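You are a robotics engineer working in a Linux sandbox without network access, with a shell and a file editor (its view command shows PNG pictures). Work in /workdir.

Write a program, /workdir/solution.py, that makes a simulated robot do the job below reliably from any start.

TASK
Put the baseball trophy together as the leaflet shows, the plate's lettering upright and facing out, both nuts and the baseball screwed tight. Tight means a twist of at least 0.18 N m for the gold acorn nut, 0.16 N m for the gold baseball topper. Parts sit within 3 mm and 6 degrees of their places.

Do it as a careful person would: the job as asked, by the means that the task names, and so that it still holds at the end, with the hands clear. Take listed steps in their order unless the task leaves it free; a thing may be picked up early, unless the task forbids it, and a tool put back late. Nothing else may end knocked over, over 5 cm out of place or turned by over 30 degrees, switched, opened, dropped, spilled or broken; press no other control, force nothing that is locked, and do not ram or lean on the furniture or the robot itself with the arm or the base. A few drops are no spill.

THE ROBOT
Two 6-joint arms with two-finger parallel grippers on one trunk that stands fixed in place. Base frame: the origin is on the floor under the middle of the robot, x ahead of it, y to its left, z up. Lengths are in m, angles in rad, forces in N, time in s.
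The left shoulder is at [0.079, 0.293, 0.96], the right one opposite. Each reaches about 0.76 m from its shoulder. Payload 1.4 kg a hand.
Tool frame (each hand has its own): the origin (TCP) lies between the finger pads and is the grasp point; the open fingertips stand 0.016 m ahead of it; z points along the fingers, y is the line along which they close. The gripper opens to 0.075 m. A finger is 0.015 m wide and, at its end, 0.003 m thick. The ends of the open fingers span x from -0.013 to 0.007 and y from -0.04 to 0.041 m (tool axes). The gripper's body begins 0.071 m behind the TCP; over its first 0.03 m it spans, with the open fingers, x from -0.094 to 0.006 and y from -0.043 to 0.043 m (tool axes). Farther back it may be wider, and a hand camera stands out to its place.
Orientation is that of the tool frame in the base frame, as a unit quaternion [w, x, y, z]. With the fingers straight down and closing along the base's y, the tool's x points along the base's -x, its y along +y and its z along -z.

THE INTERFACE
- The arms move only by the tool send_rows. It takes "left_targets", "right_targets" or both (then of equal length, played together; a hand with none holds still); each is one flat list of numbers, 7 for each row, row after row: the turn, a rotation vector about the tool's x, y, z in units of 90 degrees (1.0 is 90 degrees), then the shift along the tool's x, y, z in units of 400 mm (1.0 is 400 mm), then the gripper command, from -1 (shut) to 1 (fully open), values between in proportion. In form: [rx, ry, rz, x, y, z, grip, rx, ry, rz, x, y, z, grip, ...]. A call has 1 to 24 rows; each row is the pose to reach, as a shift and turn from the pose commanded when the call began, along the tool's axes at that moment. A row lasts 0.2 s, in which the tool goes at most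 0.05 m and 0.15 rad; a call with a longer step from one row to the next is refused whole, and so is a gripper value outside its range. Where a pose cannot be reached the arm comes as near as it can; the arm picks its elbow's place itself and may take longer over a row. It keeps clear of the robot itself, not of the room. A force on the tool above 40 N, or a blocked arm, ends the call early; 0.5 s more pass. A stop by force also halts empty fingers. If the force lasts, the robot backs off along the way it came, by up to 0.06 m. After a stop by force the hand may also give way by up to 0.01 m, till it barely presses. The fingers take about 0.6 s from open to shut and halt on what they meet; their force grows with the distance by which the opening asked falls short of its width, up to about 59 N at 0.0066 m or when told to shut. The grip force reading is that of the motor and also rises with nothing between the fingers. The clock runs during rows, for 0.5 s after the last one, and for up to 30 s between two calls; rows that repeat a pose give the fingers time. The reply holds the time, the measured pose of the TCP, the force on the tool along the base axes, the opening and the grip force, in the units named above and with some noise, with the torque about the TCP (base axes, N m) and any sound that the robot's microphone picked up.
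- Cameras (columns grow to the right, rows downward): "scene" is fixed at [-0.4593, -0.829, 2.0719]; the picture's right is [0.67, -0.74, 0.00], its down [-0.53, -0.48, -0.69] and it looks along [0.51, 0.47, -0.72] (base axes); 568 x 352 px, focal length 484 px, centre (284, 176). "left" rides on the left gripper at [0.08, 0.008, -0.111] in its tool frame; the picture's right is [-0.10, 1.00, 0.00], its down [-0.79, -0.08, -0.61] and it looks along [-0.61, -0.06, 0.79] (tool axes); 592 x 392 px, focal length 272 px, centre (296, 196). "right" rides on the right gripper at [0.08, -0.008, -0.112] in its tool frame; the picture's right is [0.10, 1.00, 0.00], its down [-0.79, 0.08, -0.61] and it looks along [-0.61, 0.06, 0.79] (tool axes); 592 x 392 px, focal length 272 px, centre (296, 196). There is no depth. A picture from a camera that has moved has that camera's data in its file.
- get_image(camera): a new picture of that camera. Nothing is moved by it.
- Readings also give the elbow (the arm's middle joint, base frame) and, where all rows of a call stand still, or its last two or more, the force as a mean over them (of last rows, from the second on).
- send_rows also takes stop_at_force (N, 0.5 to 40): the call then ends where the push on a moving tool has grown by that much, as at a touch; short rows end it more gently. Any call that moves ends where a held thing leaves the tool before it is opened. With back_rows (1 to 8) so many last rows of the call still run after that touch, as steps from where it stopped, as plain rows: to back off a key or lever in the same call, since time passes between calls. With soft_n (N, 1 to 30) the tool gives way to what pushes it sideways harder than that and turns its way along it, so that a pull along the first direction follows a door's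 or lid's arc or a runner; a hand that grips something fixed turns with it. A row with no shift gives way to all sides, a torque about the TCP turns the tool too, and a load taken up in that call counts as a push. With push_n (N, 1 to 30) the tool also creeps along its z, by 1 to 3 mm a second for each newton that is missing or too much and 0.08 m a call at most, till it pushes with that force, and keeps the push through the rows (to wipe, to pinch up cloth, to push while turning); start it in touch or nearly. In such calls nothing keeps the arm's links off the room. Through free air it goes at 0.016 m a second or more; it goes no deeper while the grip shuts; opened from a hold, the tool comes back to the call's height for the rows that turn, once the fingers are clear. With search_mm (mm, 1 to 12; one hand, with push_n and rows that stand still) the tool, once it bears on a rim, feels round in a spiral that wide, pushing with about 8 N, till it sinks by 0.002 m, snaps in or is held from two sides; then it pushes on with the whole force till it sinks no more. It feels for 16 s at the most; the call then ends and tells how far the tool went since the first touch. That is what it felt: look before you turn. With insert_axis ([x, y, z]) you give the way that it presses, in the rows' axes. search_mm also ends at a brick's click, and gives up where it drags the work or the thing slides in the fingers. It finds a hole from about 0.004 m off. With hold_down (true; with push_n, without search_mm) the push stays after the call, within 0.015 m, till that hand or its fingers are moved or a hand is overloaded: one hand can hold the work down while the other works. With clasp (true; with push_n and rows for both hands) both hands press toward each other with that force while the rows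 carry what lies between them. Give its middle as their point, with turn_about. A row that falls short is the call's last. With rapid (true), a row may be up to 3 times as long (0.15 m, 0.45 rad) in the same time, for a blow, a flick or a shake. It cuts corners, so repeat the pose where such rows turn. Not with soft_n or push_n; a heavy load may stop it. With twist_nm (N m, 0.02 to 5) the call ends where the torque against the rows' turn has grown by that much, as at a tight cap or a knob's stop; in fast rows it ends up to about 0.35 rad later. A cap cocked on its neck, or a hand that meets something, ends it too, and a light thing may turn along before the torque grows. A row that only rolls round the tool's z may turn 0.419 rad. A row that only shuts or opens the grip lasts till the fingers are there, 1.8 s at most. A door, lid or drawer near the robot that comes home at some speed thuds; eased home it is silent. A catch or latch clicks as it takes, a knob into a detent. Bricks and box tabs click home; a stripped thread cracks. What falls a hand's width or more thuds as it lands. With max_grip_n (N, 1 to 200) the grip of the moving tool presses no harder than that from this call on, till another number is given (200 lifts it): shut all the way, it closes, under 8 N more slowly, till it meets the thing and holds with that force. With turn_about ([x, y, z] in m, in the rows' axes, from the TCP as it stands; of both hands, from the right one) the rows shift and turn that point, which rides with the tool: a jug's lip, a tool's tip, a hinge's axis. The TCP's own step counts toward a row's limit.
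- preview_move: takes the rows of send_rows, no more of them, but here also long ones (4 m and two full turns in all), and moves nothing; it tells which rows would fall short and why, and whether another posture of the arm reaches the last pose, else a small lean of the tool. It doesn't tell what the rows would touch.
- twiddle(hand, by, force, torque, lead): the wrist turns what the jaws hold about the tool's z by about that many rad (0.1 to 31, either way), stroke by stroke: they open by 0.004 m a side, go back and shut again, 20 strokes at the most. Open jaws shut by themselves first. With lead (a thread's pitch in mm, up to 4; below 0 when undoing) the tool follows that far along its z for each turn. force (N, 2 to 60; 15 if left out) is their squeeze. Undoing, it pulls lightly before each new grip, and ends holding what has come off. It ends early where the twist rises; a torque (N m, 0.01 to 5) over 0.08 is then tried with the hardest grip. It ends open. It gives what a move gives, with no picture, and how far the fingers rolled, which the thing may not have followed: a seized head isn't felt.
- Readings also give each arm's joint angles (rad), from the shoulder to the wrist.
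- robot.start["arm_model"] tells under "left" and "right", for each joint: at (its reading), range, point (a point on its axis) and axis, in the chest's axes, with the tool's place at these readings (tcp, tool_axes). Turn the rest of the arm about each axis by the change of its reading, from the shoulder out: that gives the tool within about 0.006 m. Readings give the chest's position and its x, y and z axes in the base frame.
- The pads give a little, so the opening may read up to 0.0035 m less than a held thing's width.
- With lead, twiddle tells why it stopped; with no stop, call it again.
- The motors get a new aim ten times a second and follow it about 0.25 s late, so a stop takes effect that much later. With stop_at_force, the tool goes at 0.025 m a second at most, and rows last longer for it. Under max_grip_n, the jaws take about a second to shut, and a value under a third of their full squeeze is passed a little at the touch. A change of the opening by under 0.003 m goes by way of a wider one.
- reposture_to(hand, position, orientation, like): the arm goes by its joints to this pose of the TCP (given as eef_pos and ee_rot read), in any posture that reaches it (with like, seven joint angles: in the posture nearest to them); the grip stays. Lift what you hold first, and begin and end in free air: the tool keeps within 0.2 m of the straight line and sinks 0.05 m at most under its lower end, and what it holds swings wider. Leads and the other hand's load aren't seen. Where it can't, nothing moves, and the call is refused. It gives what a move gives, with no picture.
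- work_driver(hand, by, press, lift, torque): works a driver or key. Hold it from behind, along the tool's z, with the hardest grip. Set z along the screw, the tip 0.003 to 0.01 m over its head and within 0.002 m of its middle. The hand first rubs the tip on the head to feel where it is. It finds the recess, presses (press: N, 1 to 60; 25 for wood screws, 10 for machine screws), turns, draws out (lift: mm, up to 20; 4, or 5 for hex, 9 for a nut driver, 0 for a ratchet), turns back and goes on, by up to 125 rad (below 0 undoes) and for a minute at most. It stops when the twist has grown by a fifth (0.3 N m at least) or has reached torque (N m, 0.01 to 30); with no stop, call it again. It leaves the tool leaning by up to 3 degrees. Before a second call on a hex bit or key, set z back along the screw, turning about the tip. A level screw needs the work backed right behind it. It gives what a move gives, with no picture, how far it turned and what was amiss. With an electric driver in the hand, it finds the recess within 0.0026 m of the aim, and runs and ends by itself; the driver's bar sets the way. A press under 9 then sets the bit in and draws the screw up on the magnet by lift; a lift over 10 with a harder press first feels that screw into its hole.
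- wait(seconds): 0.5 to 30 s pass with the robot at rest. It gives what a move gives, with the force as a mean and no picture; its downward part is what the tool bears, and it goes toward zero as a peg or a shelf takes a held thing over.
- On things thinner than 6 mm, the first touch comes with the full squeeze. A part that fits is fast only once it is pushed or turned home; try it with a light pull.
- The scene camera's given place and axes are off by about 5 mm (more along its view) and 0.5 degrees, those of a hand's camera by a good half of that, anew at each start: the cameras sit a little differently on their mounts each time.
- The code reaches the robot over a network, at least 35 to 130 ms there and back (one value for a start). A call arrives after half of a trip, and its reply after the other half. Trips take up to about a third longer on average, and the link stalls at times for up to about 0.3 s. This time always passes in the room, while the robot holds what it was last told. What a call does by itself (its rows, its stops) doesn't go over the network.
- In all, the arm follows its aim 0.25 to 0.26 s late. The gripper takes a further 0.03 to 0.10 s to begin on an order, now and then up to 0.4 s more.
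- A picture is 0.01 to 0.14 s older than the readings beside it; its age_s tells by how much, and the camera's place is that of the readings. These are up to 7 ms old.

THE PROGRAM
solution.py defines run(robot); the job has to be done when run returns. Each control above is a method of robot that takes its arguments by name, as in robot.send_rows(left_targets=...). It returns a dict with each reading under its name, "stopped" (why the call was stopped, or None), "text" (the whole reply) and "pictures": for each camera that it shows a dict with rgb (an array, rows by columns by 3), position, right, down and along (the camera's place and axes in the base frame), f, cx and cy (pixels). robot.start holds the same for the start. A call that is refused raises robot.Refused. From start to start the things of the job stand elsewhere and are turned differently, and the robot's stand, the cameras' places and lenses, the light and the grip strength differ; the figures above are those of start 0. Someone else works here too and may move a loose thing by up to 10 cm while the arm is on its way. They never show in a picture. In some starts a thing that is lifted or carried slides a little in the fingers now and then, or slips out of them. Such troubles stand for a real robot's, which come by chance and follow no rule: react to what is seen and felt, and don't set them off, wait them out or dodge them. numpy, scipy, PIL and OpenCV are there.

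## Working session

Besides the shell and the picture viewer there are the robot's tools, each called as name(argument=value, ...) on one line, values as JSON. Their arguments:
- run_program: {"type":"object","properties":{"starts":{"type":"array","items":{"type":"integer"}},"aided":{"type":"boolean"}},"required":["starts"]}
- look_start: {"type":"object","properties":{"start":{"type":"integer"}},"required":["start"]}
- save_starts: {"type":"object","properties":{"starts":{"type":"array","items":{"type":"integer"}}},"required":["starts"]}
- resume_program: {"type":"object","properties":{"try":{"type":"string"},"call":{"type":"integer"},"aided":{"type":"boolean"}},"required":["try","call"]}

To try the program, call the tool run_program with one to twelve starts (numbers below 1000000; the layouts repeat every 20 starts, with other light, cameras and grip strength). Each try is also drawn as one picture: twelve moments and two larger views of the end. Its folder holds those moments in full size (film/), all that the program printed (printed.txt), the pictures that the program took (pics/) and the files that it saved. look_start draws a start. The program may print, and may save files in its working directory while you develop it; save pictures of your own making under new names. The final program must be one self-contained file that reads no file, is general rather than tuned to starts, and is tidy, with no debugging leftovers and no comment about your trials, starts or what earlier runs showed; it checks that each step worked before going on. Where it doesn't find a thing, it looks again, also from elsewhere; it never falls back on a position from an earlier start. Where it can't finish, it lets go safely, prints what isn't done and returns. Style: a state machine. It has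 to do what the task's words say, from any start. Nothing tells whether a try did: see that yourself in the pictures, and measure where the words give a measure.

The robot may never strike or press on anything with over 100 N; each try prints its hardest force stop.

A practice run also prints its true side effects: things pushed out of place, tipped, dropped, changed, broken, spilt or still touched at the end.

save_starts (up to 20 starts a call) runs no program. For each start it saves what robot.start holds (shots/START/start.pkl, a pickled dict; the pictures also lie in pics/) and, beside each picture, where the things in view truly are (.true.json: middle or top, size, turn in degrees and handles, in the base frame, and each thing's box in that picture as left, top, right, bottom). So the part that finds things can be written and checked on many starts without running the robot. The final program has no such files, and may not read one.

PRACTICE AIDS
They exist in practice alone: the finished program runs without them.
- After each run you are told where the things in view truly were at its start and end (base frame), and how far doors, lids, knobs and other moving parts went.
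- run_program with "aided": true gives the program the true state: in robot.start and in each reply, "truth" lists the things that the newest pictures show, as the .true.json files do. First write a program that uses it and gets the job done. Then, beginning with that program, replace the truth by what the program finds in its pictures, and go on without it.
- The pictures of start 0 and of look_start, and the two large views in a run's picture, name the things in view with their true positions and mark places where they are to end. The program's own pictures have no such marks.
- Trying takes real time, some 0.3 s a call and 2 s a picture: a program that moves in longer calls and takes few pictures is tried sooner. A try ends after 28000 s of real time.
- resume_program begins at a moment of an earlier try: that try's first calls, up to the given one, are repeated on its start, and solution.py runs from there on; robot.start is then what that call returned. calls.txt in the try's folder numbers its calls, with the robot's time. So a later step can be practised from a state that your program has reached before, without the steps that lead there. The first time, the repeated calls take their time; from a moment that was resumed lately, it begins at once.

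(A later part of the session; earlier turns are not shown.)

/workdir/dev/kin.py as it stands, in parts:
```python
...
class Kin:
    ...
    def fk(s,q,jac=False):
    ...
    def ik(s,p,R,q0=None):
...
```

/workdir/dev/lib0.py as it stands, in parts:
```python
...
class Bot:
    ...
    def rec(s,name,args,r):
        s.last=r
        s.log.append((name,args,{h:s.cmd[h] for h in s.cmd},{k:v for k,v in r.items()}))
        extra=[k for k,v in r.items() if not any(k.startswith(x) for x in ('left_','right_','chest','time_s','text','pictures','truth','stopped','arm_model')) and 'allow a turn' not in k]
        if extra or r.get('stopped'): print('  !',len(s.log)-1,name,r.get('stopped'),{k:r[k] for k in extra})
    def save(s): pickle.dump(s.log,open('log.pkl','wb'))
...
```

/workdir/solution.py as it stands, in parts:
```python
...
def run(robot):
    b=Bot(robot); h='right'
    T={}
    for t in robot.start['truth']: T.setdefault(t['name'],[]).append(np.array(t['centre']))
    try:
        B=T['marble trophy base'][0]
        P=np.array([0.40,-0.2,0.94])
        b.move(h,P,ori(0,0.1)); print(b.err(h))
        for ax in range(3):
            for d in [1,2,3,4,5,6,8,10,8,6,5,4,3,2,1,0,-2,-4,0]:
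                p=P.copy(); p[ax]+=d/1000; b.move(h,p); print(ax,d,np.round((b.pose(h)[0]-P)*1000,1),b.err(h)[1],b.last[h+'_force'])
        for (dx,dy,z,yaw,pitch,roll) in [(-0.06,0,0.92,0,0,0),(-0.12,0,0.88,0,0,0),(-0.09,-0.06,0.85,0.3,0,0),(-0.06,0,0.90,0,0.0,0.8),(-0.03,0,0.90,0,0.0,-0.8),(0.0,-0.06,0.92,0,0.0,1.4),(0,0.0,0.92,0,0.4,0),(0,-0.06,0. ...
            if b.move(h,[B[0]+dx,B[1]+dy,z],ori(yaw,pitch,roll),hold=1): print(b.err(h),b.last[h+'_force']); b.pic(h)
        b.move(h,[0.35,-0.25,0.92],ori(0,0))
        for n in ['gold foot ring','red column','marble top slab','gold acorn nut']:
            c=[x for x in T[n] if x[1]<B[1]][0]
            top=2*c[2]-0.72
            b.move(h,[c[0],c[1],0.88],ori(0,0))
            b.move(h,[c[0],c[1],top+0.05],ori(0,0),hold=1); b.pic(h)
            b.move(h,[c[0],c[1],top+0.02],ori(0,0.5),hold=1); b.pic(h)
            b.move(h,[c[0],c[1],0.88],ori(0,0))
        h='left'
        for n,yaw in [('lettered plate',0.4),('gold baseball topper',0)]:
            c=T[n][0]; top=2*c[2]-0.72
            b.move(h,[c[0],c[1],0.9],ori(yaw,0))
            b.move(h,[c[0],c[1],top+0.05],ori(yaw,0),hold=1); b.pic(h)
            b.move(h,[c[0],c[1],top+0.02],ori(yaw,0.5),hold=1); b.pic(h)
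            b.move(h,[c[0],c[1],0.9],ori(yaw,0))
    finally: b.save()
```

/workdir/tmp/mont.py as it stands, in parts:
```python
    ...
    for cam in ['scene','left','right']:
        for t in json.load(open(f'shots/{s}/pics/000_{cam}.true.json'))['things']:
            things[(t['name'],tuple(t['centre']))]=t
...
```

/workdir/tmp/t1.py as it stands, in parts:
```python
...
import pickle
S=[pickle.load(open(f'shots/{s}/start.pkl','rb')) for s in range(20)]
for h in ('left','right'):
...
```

```bash
cd /workdir; sed -i 's/        s.last=r$/        if name not in ("get_image","preview_move"): s.last=r/; s/"arm_model"))/"arm_model","taken"))/; s/'"'arm_model'))"'/'"'arm_model','taken'))"'/' dev/lib0.py; cat > tmp/t2.py <<'E'
import sys; sys.path.insert(0,'dev')
from kin import *
import pickle
np.set_printoptions(linewidth=200,suppress=True,precision=1)
L=pickle.load(open(sys.argv[1]+'/log.pkl','rb'))
h='right'
k=Kin(L[0][3],h)
for n,a,c,r in L[1:]:
    if n=='get_image': print(r['text'], r.keys()); continue
    q=np.array(r[h+'_joint angles'])[J]
    qc,ok=k.ik(*c[h],q)
    print(np.round(q*1000).astype(int),(qc-q)*1000, (k.fk(q)[0]-r[h+'_eef_pos'])*1000)
E
python3 tmp/t2.py runs/004_start16
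python3 - <<'E'
import re
s=open('/workdir/solution.py').read()
a=s.index("        for ax in range(3):"); b=s.index("        for (dx,dy,z")
open('/workdir/solution.py','w').write(s[:a]+s[b:])
E
```

```text
[ 264  384 1501 1164 1588  262] [ 2.2 12.9 -8.2 -8.6  9.1  2.9] [-0.3  0.2  0. ]
[ 264  391 1496 1162 1590  262] [ 1.5  9.7 -8.6 -5.   7.   2.2] [ 0.1  0.3 -0.1]
[ 264  394 1491 1162 1590  262] [ 0.8 10.6 -9.  -3.5  6.9  1.5] [ 0.1  0.2 -0. ]
[ 262  400 1484 1162 1590  262] [ 2.1  8.4 -7.4 -1.9  6.9  0.8] [-0.2  0.1 -0.2]
[ 262  403 1480 1162 1590  262] [ 1.5  9.3 -8.9 -0.3  6.8  0.2] [ 0.1 -0.3 -0.3]
[ 262  407 1475 1162 1590  262] [ 0.8  9.2 -9.4  1.3  6.7 -0.5] [ 0.2 -0.4 -0.5]
[ 262  408 1471 1162 1590  262] [  0.1  12.  -10.9   2.9   6.7  -1.2] [0.3 0.3 0.3]
[ 260  417 1461 1164 1590  262] [  0.8  10.8 -12.1   4.3   6.5  -2.5] [-0.3 -0.4 -0.2]
[ 260  424 1449 1166 1590  260] [ -0.5  11.6 -11.3   5.7   6.4  -1.8] [-0.3 -0.1 -0.2]
[ 262  422 1449 1166 1590  262] [-1.2  5.8 -0.1  2.3  6.5 -2.5] [-0.3  0.1  0.3]
[ 262  422 1450 1164 1590  262] [ 0.1 -2.  10.1  0.9  6.7 -1.2] [0.4 0.3 0.3]
[ 262  422 1459 1164 1590  262] [ 0.8 -5.8  6.6 -0.7  6.7 -0.5] [ 0.3 -0.1  0.1]
[ 262  422 1459 1164 1590  262] [ 1.5 -9.7 12.1 -2.3  6.8  0.1] [ 0.3 -0.1  0.2]
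[ 262  422 1471 1164 1590  262] [  2.1 -13.6   5.6  -3.9   6.9   0.8] [-0.2 -0.1 -0.3]
[ 264  419 1473 1164 1590  262] [  0.8 -14.4   9.   -5.5   6.9   1.5] [-0.2  0.1 -0.1]
[ 264  414 1477 1162 1590  262] [  1.5 -13.3  10.4  -5.    7.    2.2] [0.2 0.  0.1]
[ 264  408 1489 1159 1590  262] [  2.2 -11.1   3.8  -3.6   7.1   2.9] [-0.4 -0.4 -0.2]
[ 264  403 1492 1159 1590  262] [  3.6 -13.7  11.6  -6.6   7.2   4.3] [ 0.4 -0.   0.5]
[ 265  396 1506 1155 1590  262] [  4.  -14.3   8.2  -5.6   7.3   5.7] [-0.  -0.2 -0.2]
[ 264  394 1503 1155 1590  262] [  2.2   2.9 -10.2   0.4   7.1   2.9] [ 0.4 -0.   0.4]
[ 265  394 1499 1155 1590  262] [ 3.7  4.  -7.7  0.9  7.3  5.4] [ 0.2 -0.1  0.3]
[ 265  394 1499 1155 1590  262] [ 6.3  5.1 -9.2  1.4  7.6  7.9] [ 0.2 -0.1  0.4]
[ 269  396 1497 1155 1590  265] [ 4.8  4.2 -8.7  1.9  7.8  7.4] [ 0.7  0.  -0.1]
[ 271  396 1496 1155 1590  267] [ 5.3  5.3 -9.3  2.5  8.   7.9] [-0.1  0.4 -0.5]
[ 272  396 1496 1155 1590  269] [  6.8   6.4 -10.9   3.    8.3   8.5] [ 0.1 -0.6 -0.5]
[ 276  396 1494 1155 1590  272] [  5.3   7.5 -10.4   3.5   8.5   8. ] [ 0.1 -0.3 -0.5]
[ 281  396 1492 1155 1590  278] [  5.4   9.8 -11.7   4.6   9.    7. ] [ 0.3 -0.2 -0. ]
[ 286  398 1491 1155 1590  281] [  5.4  10.1 -13.9   5.7   9.5   8.9] [ 0.2  0.  -0.5]
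[ 284  398 1491 1155 1590  281] [  2.4   7.8 -10.7   4.6   9.    4. ] [ 0.4 -0.5 -0.5]
[ 283  398 1491 1155 1590  281] [-1.7  5.5 -7.4  3.5  8.5 -1. ] [ 0.1  0.3 -0.7]
[ 281  398 1491 1155 1590  279] [-2.2  4.4 -5.9  3.   8.3 -1.5] [-0.1  0.  -0.3]
[ 279  398 1491 1155 1590  279] [-2.7  3.3 -4.3  2.5  8.  -4.1] [-0.  -0.5 -0.3]
[ 279  398 1491 1155 1590  278] [-5.2  2.2 -2.7  1.9  7.8 -5.6] [-0.   0.  -0.5]
[ 276  398 1491 1155 1590  274] [-4.7  1.1 -1.2  1.4  7.6 -4.1] [ 0.1 -0.1 -0.5]
[ 272  398 1491 1155 1590  272] [-3.3 -0.   0.3  0.9  7.3 -4.6] [ 0.1 -0.  -0.6]
[ 271  396 1491 1155 1590  271] [-4.8  0.9  1.8  0.4  7.1 -6.1] [0.2 0.1 0.1]
[ 265  396 1491 1155 1590  265] [-3.9 -1.2  4.8 -0.6  6.6 -5.2] [ 0.3 -0.4  0.4]
[ 260  398 1491 1155 1590  258] [-4.  -5.3  7.7 -1.5  6.1 -3.2] [-0.1  0.2 -0.4]
[ 265  398 1491 1155 1590  260] [ 1.2 -1.1  1.8  0.4  7.1  4.9] [ 0.   0.3 -0.5]
[ 264  398 1491 1155 1590  260] [ 2.2 -1.4 -1.7  4.3  7.1  4.9] [ 0.   0.1 -0.6]
[ 264  398 1491 1155 1590  260] [ 2.2 -1.7 -5.3  8.1  7.1  4.9] [ 0.   0.3 -0.7]
[ 264  398 1491 1159 1590  260] [ 2.2 -2.  -8.9  8.   7.1  4.9] [-0.3 -0.  -0.6]
[ 264  398 1491 1161 1590  260] [  2.2  -2.2 -12.5   9.8   7.1   4.9] [-0.2 -0.3 -0.6]
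[ 264  398 1484 1166 1590  260] [ 2.2 -2.5 -9.1  8.7  7.1  4.9] [ 0.1 -0.  -0.1]
[ 264  398 1482 1171 1590  260] [  2.2  -2.7 -10.7   7.6   7.1   4.9] [-0.   0.  -0.5]
[ 264  398 1473 1180 1590  260] [ 2.2 -3.1 -9.1  6.4  7.1  4.9] [-0.2 -0.  -0.2]
[ 265  398 1468 1187 1590  260] [  1.2  -3.5 -11.5   7.2   7.1   4.9] [ 0.   0.1 -0. ]
[ 264  398 1468 1187 1590  260] [ 2.2 -3.1 -4.1 -0.6  7.1  4.9] [-0.1 -0.2 -0.2]
[ 264  398 1468 1185 1590  260] [ 2.2 -2.7  3.3 -6.4  7.1  4.9] [ 0.1 -0.2 -0.4]
[ 262  396 1468 1182 1590  258] [ 4.2 -0.5  6.9 -7.3  7.1  6.9] [-0.1 -0.3  0.1]
[ 264  396 1471 1178 1590  260] [ 2.2 -0.2  7.5 -7.2  7.1  4.9] [0.3 0.  0.5]
[ 265  396 1475 1175 1590  260] [ 1.2  0.   7.1 -8.   7.1  4.9] [-0.2  0.2  0.2]
[ 265  398 1475 1173 1590  260] [ 1.2 -1.7 10.7 -9.9  7.1  4.9] [-0.2  0.1 -0.5]
[ 264  396 1484 1164 1590  260] [ 2.2  0.6  5.3 -4.7  7.1  4.9] [ 0.   0.1 -0. ]
[ 265  398 1484 1162 1590  260] [ 1.2 -1.1  8.8 -6.6  7.1  4.9] [ 0.2  0.3 -0.6]
[ 265  398 1491 1155 1590  260] [ 1.2 -0.4  8.9 -7.3  7.1  4.9] [-0.3 -0.  -1. ]
[ 265  398 1497 1147 1590  260] [ 1.2  0.3  9.8 -7.   7.1  4.9] [ 0.3  0.3 -0. ]
[ 265  398 1497 1150 1590  260] [ 1.2 -1.1 -4.2  5.4  7.1  4.9] [ 0.1 -0.  -0.2]
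[ 365  436 1508 1176 1578  368] [ 4.1  8.3  9.7  3.6 -7.2  1.1] [-0.1 -0.2 -0.3]
taken dict_keys(['stopped', 'text', 'taken', 'truth', 'pictures'])
```

run_program(starts=[16], aided=true)

```text
start 16: the program ran to its end; ended at 67 s after 60 calls; force stops 0; side effects: none; picture: runs/005_start16/film.png
truly, at the start (base frame, m): lettered plate middle [0.286, -0.038, 0.744], turned -67.0 degrees; gold foot ring middle [0.383, 0.056, 0.728], turned 62.0 degrees; red column middle [0.5, -0.027, 0.762], turned 62.0 degrees; gold foot ring middle [0.46, -0.351, 0.728], turned 31.0 degrees; red column middle [0.331, -0.389, 0.762], turned -89.0 degrees; marble top slab middle [0.412, -0.507, 0.733], turned -95.0 degrees; gold acorn nut middle [0.554, 0.052, 0.74], turned 52.0 degrees; gold acorn nut middle [0.302, -0.296, 0.74], turned -144.0 degrees; gold baseball topper middle [0.498, 0.228, 0.763], turned -95.0 degrees; slotted block middle [0.286, -0.038, 0.726], turned -67.0 degrees; marble trophy base middle [0.433, -0.162, 0.796], turned -93.0 degrees; leaflet middle [0.713, -0.184, 0.853], turned -95.0 degrees
truly, at the end (base frame, m): lettered plate middle [0.286, -0.038, 0.744], turned -67.0 degrees; gold foot ring middle [0.383, 0.056, 0.728], turned 62.0 degrees; red column middle [0.5, -0.027, 0.762], turned 62.0 degrees; gold foot ring middle [0.46, -0.351, 0.728], turned 31.0 degrees; red column middle [0.331, -0.389, 0.762], turned -89.0 degrees; marble top slab middle [0.412, -0.507, 0.733], turned -95.0 degrees; gold acorn nut middle [0.554, 0.052, 0.74], turned 52.0 degrees; gold acorn nut middle [0.302, -0.296, 0.74], turned -144.0 degrees; gold baseball topper middle [0.498, 0.228, 0.763], turned -95.0 degrees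; marble trophy base middle [0.433, -0.162, 0.796], turned -93.0 degrees; slotted block middle [0.286, -0.038, 0.726], turned -67.0 degrees; folded grey jeans middle [0.48, 0.607, 0.76], turned -92.0 degrees; folded grey jeans middle [0.488, 0.608, 0.733], turned -95.0 degrees; leaflet middle [0.713, -0.184, 0.853], turned -95.0 degrees
(array([-3.9, -0.2,  2.1]), array([0.5, 0.6, 0.1]))
(array([ 5.1, -1.1,  5. ]), array([ 0.2, -1.7,  0.3])) [1.4, -0.1, 1.8]
(array([ 2.9, -0.8, -1.4]), array([-0.3, -0.1,  0.2])) [3.3, 0.0, 0.4]
(array([1.2, 2.1, 4.3]), array([-0.3, -0.5, -0.1])) [-0.9, -0.2, 0.0]
(array([ 0.2, -1.1,  0.7]), array([-0.1, -0. , -0.7])) [-4.7, -2.5, -2.4]
(array([ 0. ,  1.7, -2.8]), array([-0.2,  0.5,  0.7])) [3.0, 1.5, -0.1]
(array([ 0.4, -0.4, -2.9]), array([-0.2,  0.6, -0.5])) [3.5, 0.2, 1.2]
(array([ 0.1, -0.6, -3.2]), array([0.2, 1. , 0.3])) [4.0, 1.2, 0.3]
(array([ 0.7,  1.8, -1.5]), array([-0.2,  0.6, -0.3])) [2.5, 1.5, 0.4]
(array([ 4.5, -0.1,  4.6]), array([ 0.4, -0.7,  0.2])) [2.0, 0.9, 0.9]
(array([ 2.1, -0.2,  6. ]), array([-0.4, -1.6,  0.3])) [-5.9, -0.2, 4.8]
(array([-1.2, -0.3,  1.5]), array([-0.4, -0.4,  0.3])) [-3.9, -0.7, -0.7]
  ! 46 send_rows None {'right hand out of reach, approached as far as the arm can': "row 5 (row 5: the arm would meet the robot's body; short by 0.006 m and 0.105 rad)"}
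  ! 52 send_rows None {'left hand out of reach, approached as far as the arm can': "row 5 (row 5: the arm would meet the robot's body; short by 0.005 m and 0.087 rad)"}
  ! 55 send_rows None {'left hand out of reach, approached as far as the arm can': 'row 9 (row 9: joint 4 at its end (1 is at the shoulder); short by 0.01 m and 0.017 rad)'}
```

```bash
cd /workdir; cat > tmp/mv.py <<'E'
import sys, glob
from PIL import Image, ImageDraw
# usage: mv.py out cols scale crop(x0,y0,x1,y1|-) files...
out,cols,sc,crop=sys.argv[1],int(sys.argv[2]),float(sys.argv[3]),sys.argv[4]
fs=sys.argv[5:]
ims=[]
for f in fs:
    im=Image.open(f).convert('RGB')
    if crop!='-': im=im.crop(tuple(int(x) for x in crop.split(',')))
    if 'left' in f.split('/')[-1] or 'right' in f.split('/')[-1]: im=im.rotate(180)
    im=im.resize((int(im.width*sc),int(im.height*sc)),Image.BICUBIC)
    ImageDraw.Draw(im).text((3,3),f.split('/')[-1],fill=(255,255,0))
    ims.append(im)
w=max(i.width for i in ims);h=max(i.height for i in ims)
M=Image.new('RGB',(w*cols,h*((len(ims)+cols-1)//cols)))
for i,im in enumerate(ims): M.paste(im,((i%cols)*w,(i//cols)*h))
M.save(out)
E
ls runs/005_start16/pics/*.png | xargs -n1 basename | tr '\n' ' '; fs=($(ls runs/005_start16/pics/0*.png | grep -v 000_)); python3 tmp/mv.py tmp/a.png 3 1 - ${fs[@]:0:11};  python3 tmp/mv.py tmp/b.png 4 2 186,40,406,260 ${fs[@]:11}
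```

```text
000_left.png 000_right.png 000_scene.png 003_right.png 005_right.png 008_right.png 010_right.png 013_right.png 015_right.png 018_right.png 020_right.png 022_right.png 024_right.png 027_right.png 031_right.png 034_right.png 038_right.png 041_right.png 045_right.png 048_right.png 052_right.png 055_right.png 059_left.png 062_left.png 067_left.png 069_left.png 
```

View /workdir/tmp/a.png

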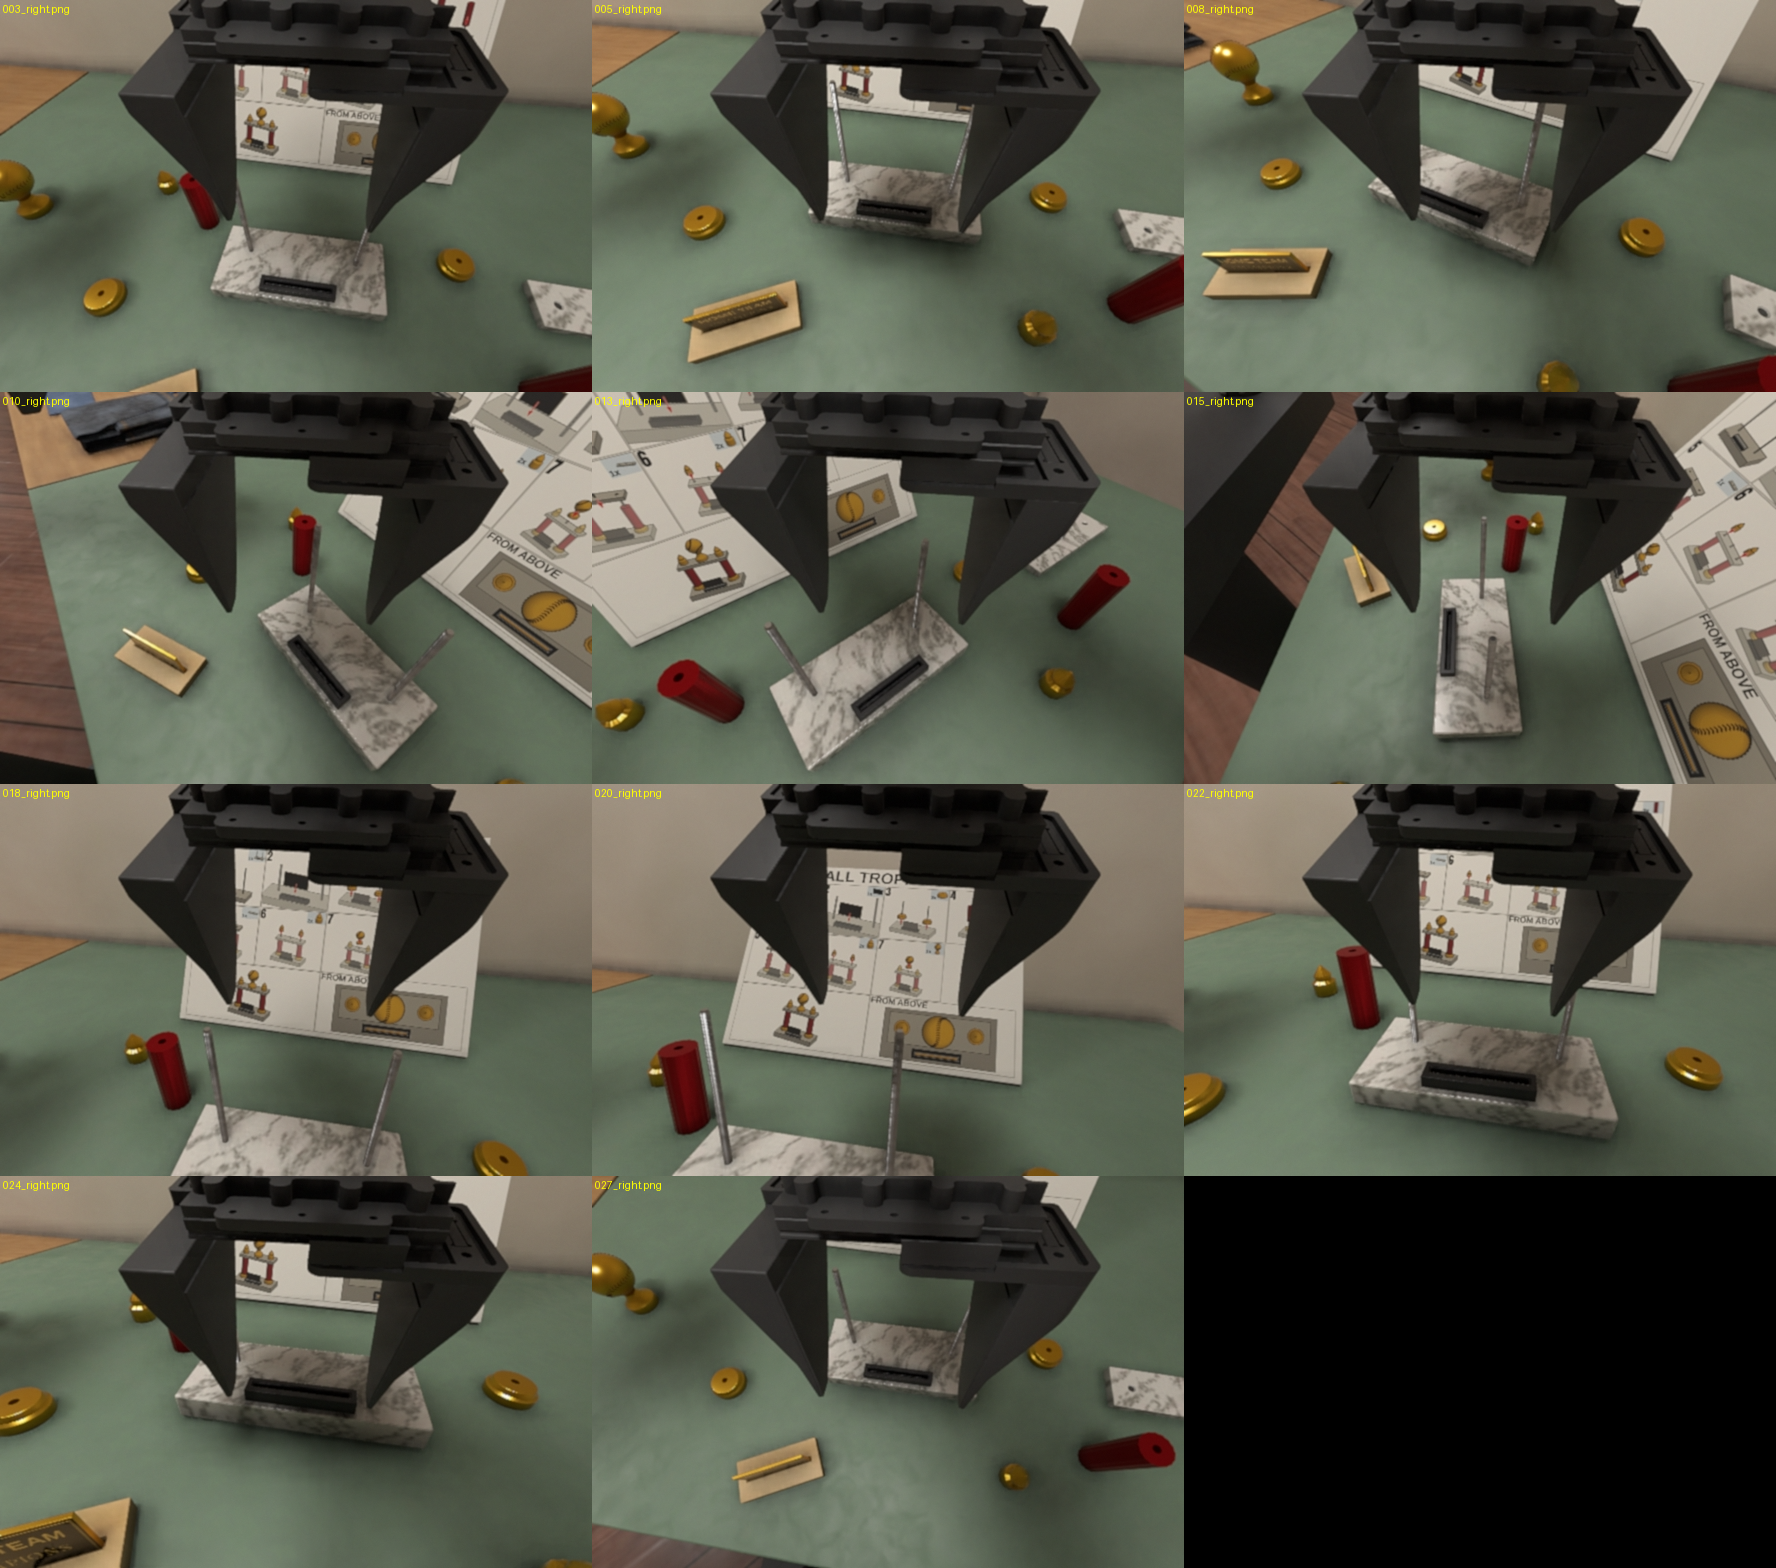

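View /workdir/tmp/b.png

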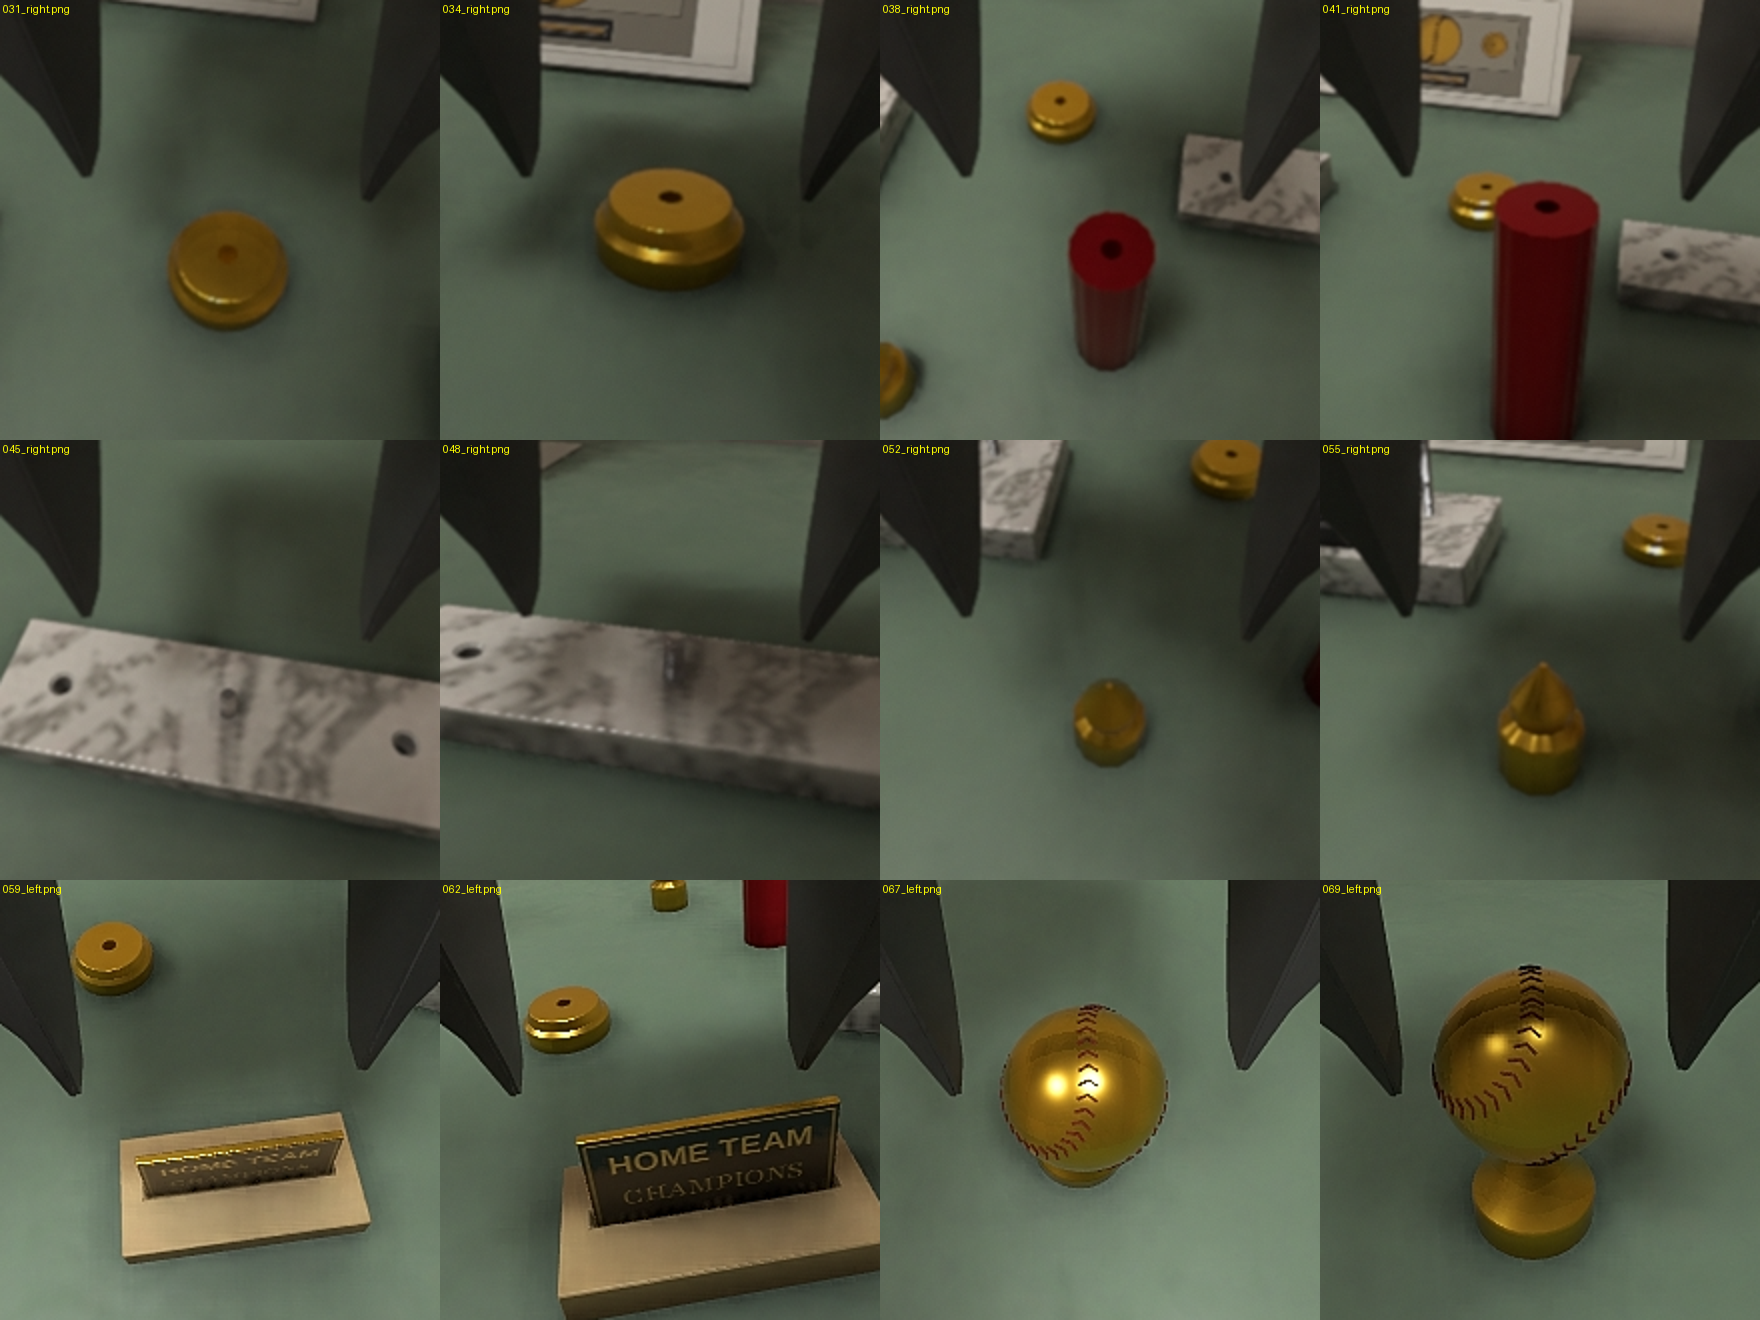

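```bash
cd /workdir; cat > tmp/t3.py <<'E'
import pickle, json, numpy as np, cv2
import matplotlib; matplotlib.use('Agg')
E
python3 tmp/t3.py; cat > tmp/t3.py <<'E'
import pickle, json, numpy as np, cv2
from PIL import Image
np.set_printoptions(linewidth=200,suppress=True,precision=2)
cols={'gold foot ring':(255,200,0),'gold acorn nut':(255,200,0),'gold baseball topper':(255,200,0),'red column':(255,0,0),'marble top slab':(255,255,255),'slotted block':(0,200,255)}
plot=np.zeros((800,800,3),np.uint8)
tabs=[]
for s in range(20):
    d=pickle.load(open(f'shots/{s}/start.pkl','rb'))
    for cam in ['scene','left','right']:
        im=d['pictures'][cam]['rgb'].astype(np.float32)
        im=cv2.GaussianBlur(im,(0,0),0.7)
        L=np.log(im+6)
        a=L[...,0]-L[...,1]; b=L[...,2]-L[...,1]
        m=(a<-0.04)&(b<-0.04)&(im[...,1]>40)
        t=np.array([np.median(a[m]),np.median(b[m]),np.median(im[...,1][m]),m.mean()]); tabs.append(t)
        a=a-t[0]; b=b-t[1]
        def put(m,c,n=150):
            idx=np.flatnonzero(m); idx=np.random.choice(idx,min(n,len(idx)))
            x=np.clip((a.ravel()[idx]+0.5)*250,0,799).astype(int); y=np.clip((1.0-b.ravel()[idx])*250,0,799).astype(int)
            plot[y,x]=c
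        put(m,(0,255,0),300)
        for th in json.load(open(f'shots/{s}/pics/000_{cam}.true.json'))['things']:
            if th['name'] in cols:
                x0,y0,x1,y1=th['box']; mm=np.zeros(a.shape,bool); w=(x1-x0)//4; h=(y1-y0)//4; mm[max(y0+h,0):y1-h+1,max(x0+w,0):x1-w+1]=1
                put(mm,cols[th['name']],60)
tabs=np.array(tabs); print(tabs.min(0),tabs.mean(0),tabs.max(0))
for v in np.arange(-0.5,2.8,0.5):
    x=int((v+0.5)*250); cv2.line(plot,(x,0),(x,799),(60,60,60)); cv2.putText(plot,str(v),(x,790),0,0.4,(255,255,255))
for v in np.arange(-2,1.1,0.5):
    y=int((1-v)*250); cv2.line(plot,(0,y),(799,y),(60,60,60)); cv2.putText(plot,str(v),(0,y),0,0.4,(255,255,255))
Image.fromarray(plot).save('tmp/a.png')
E
python3 tmp/t3.py; python3 tmp/mv.py tmp/b.png 2 4 180,60,400,200 runs/005_start16/pics/022_right.png runs/005_start16/pics/018_right.png runs/005_start16/pics/013_right.png runs/005_start16/pics/015_right.png
```

```text
Traceback (most recent call last):
  File "/workdir/tmp/t3.py", line 2, in <module>
    import matplotlib; matplotlib.use('Agg')
    ^^^^^^^^^^^^^^^^^
ModuleNotFoundError: No module named 'matplotlib'
Traceback (most recent call last):
  File "/workdir/tmp/t3.py", line 24, in <module>
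    x0,y0,x1,y1=th['box']; mm=np.zeros(a.shape,bool); w=(x1-x0)//4; h=(y1-y0)//4; mm[max(y0+h,0):y1-h+1,max(x0+w,0):x1-w+1]=1
                ~~^^^^^^^
KeyError: 'box'
```

View /workdir/tmp/a.png

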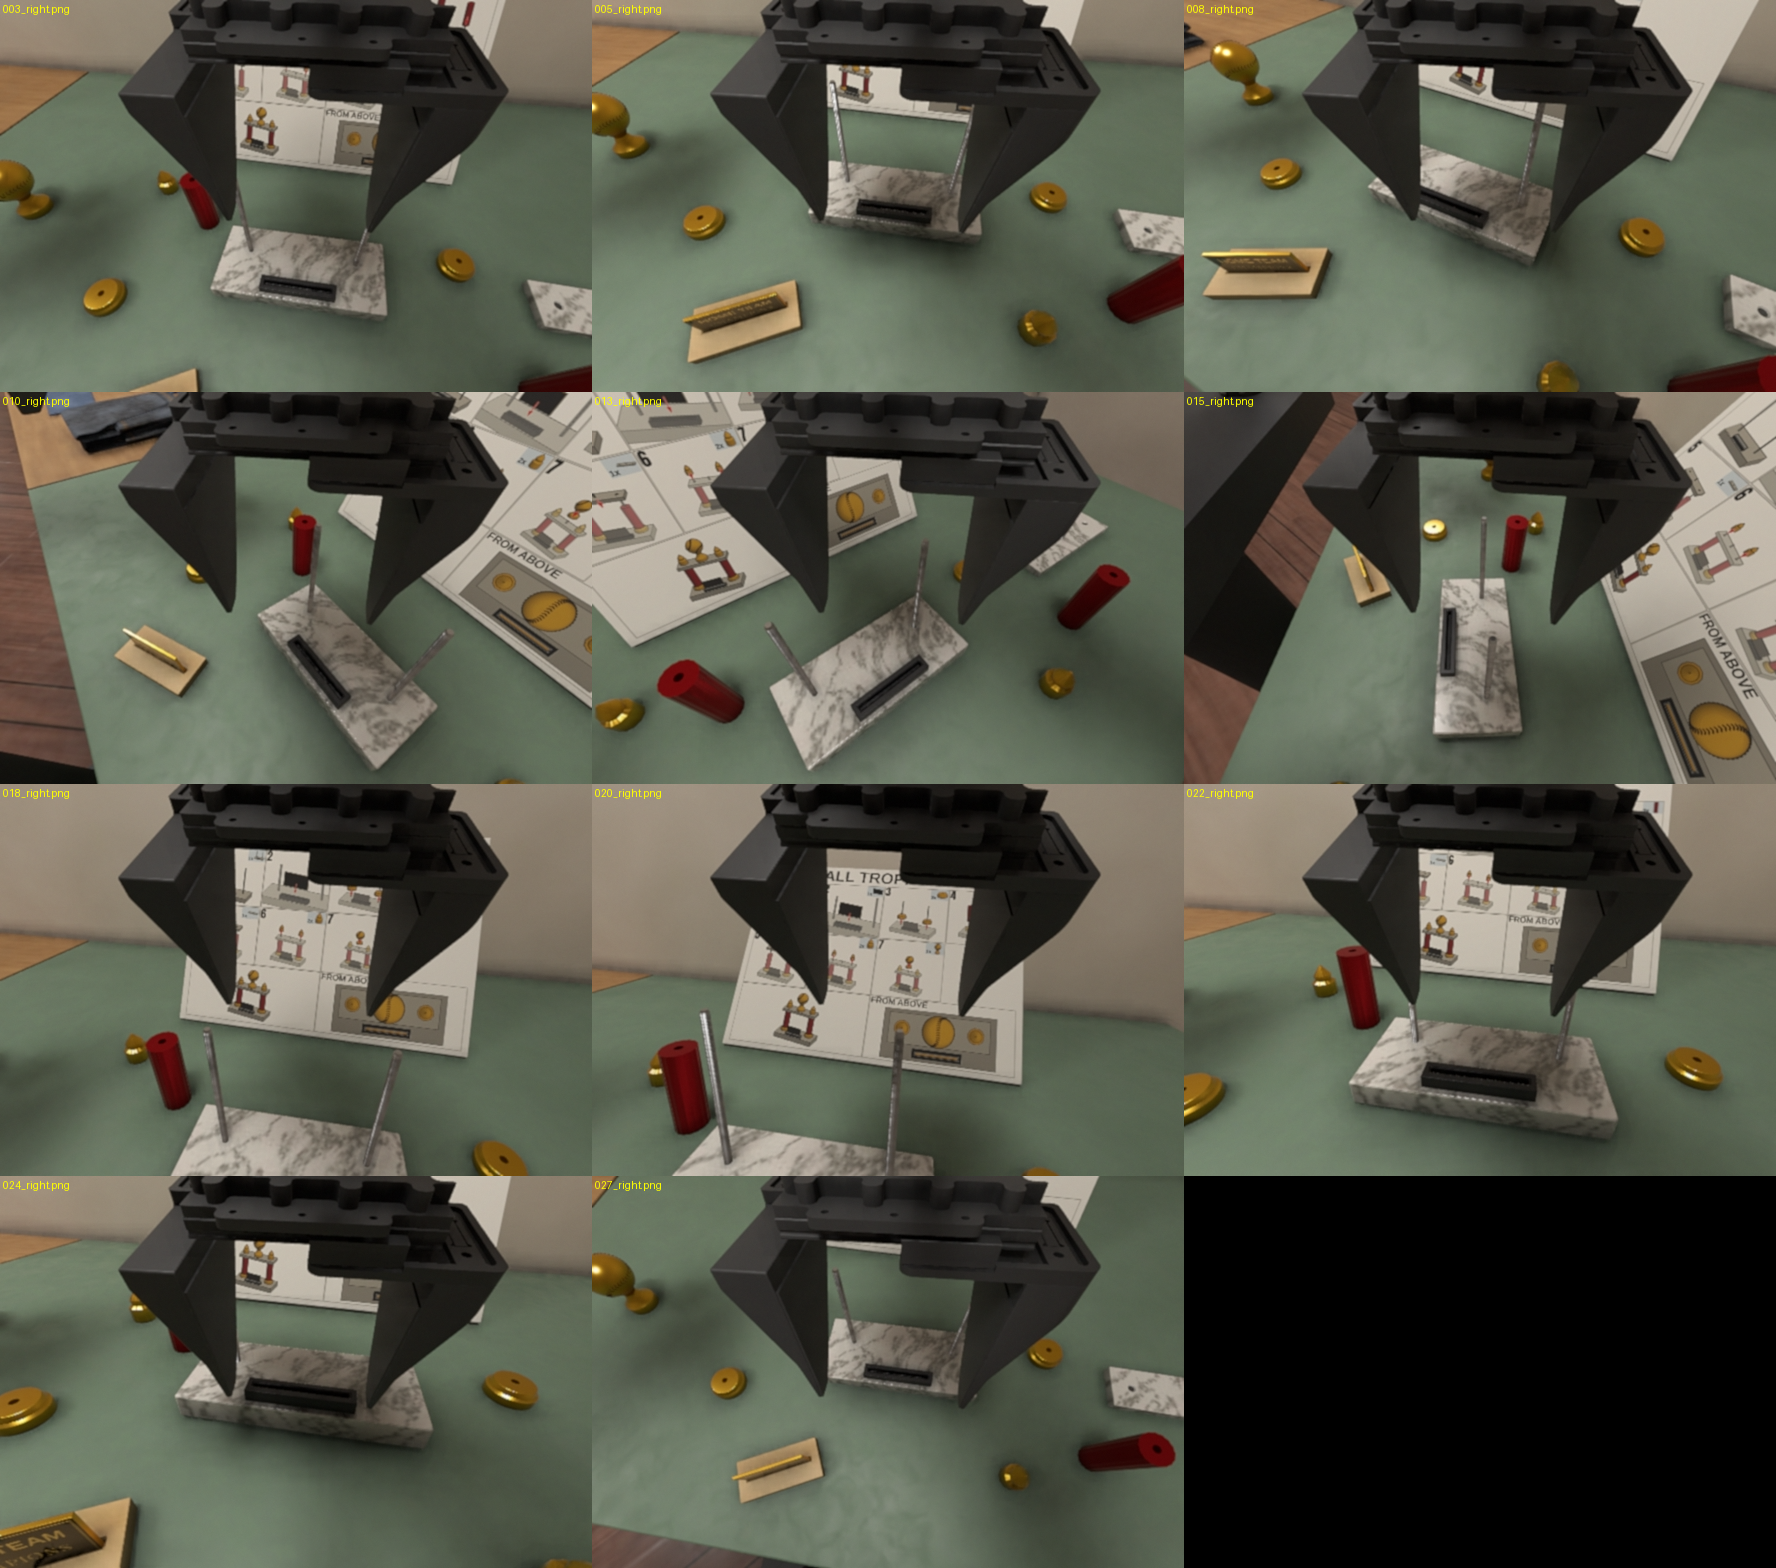

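View /workdir/tmp/b.png

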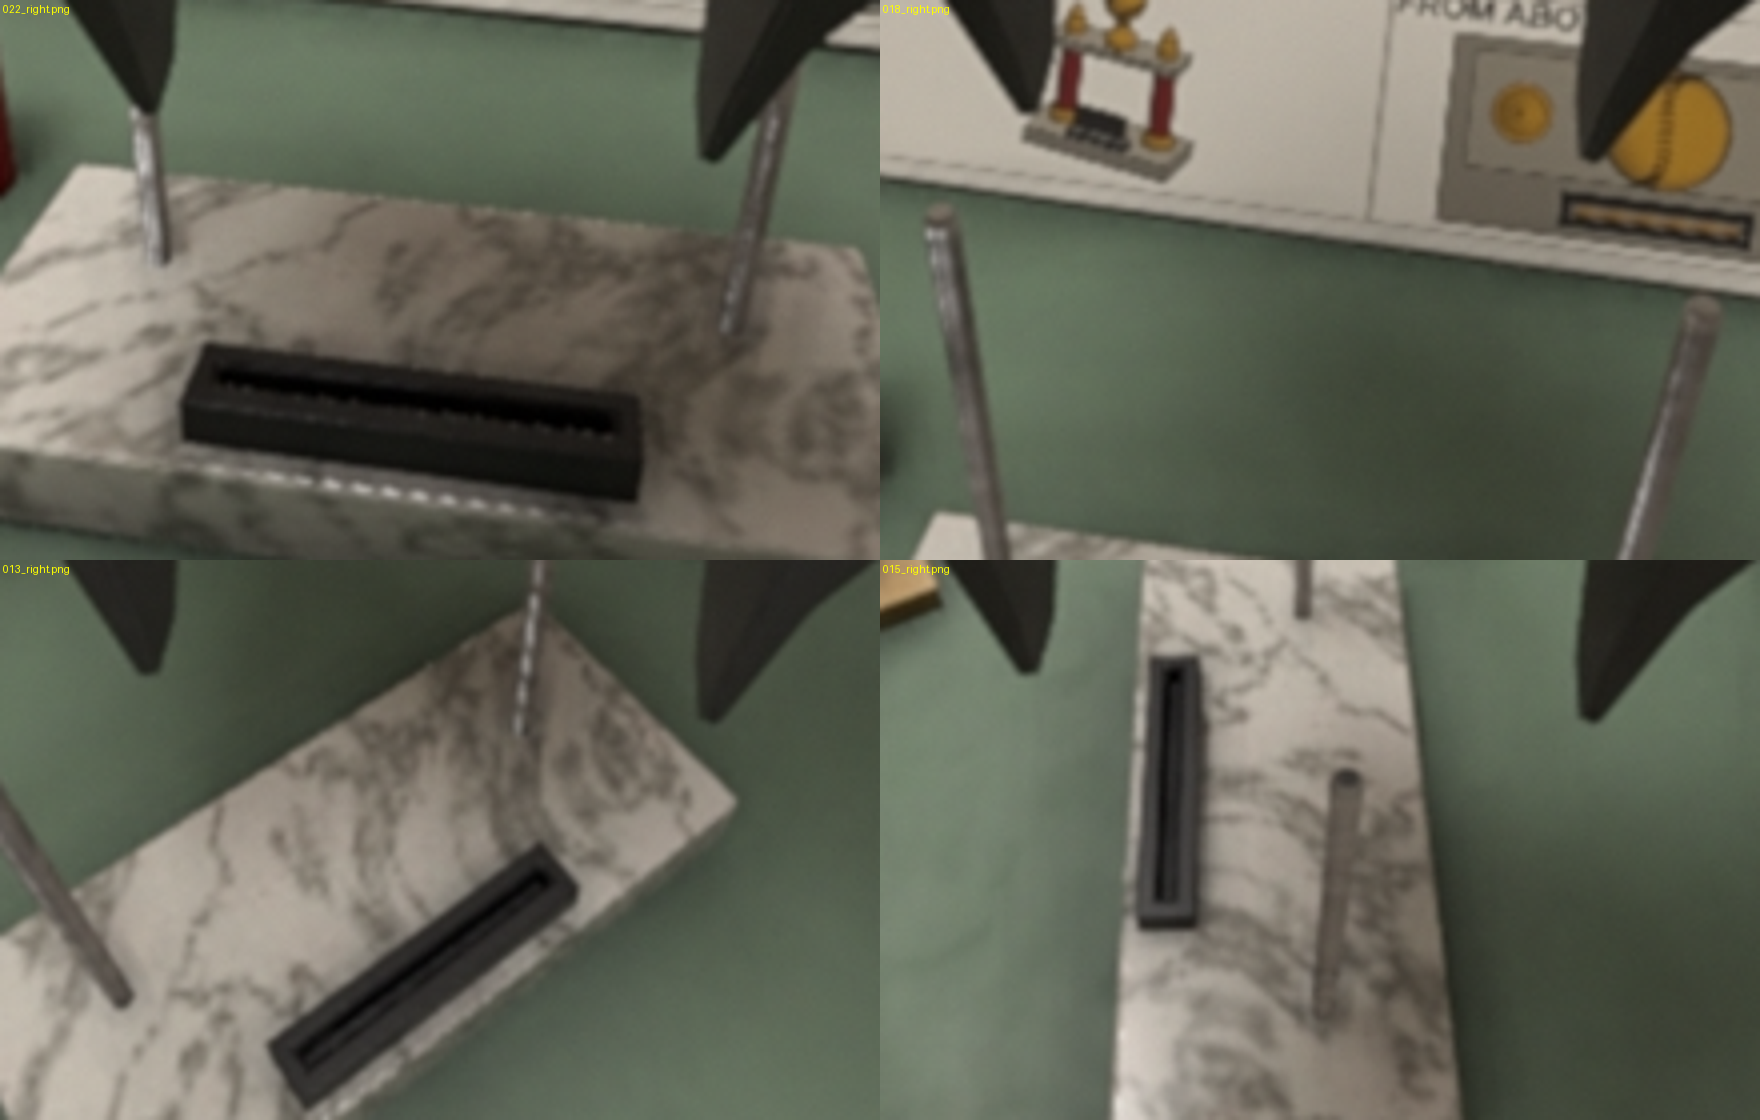

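```bash
cd /workdir; sed -i "s/if th\['name'\] in cols:/if th['name'] in cols and 'box' in th:/" tmp/t3.py; python3 tmp/t3.py
```

```text
[-0.31 -0.26 84.69  0.12] [ -0.12  -0.18 111.07   0.35] [ -0.05  -0.06 145.85   0.55]
```

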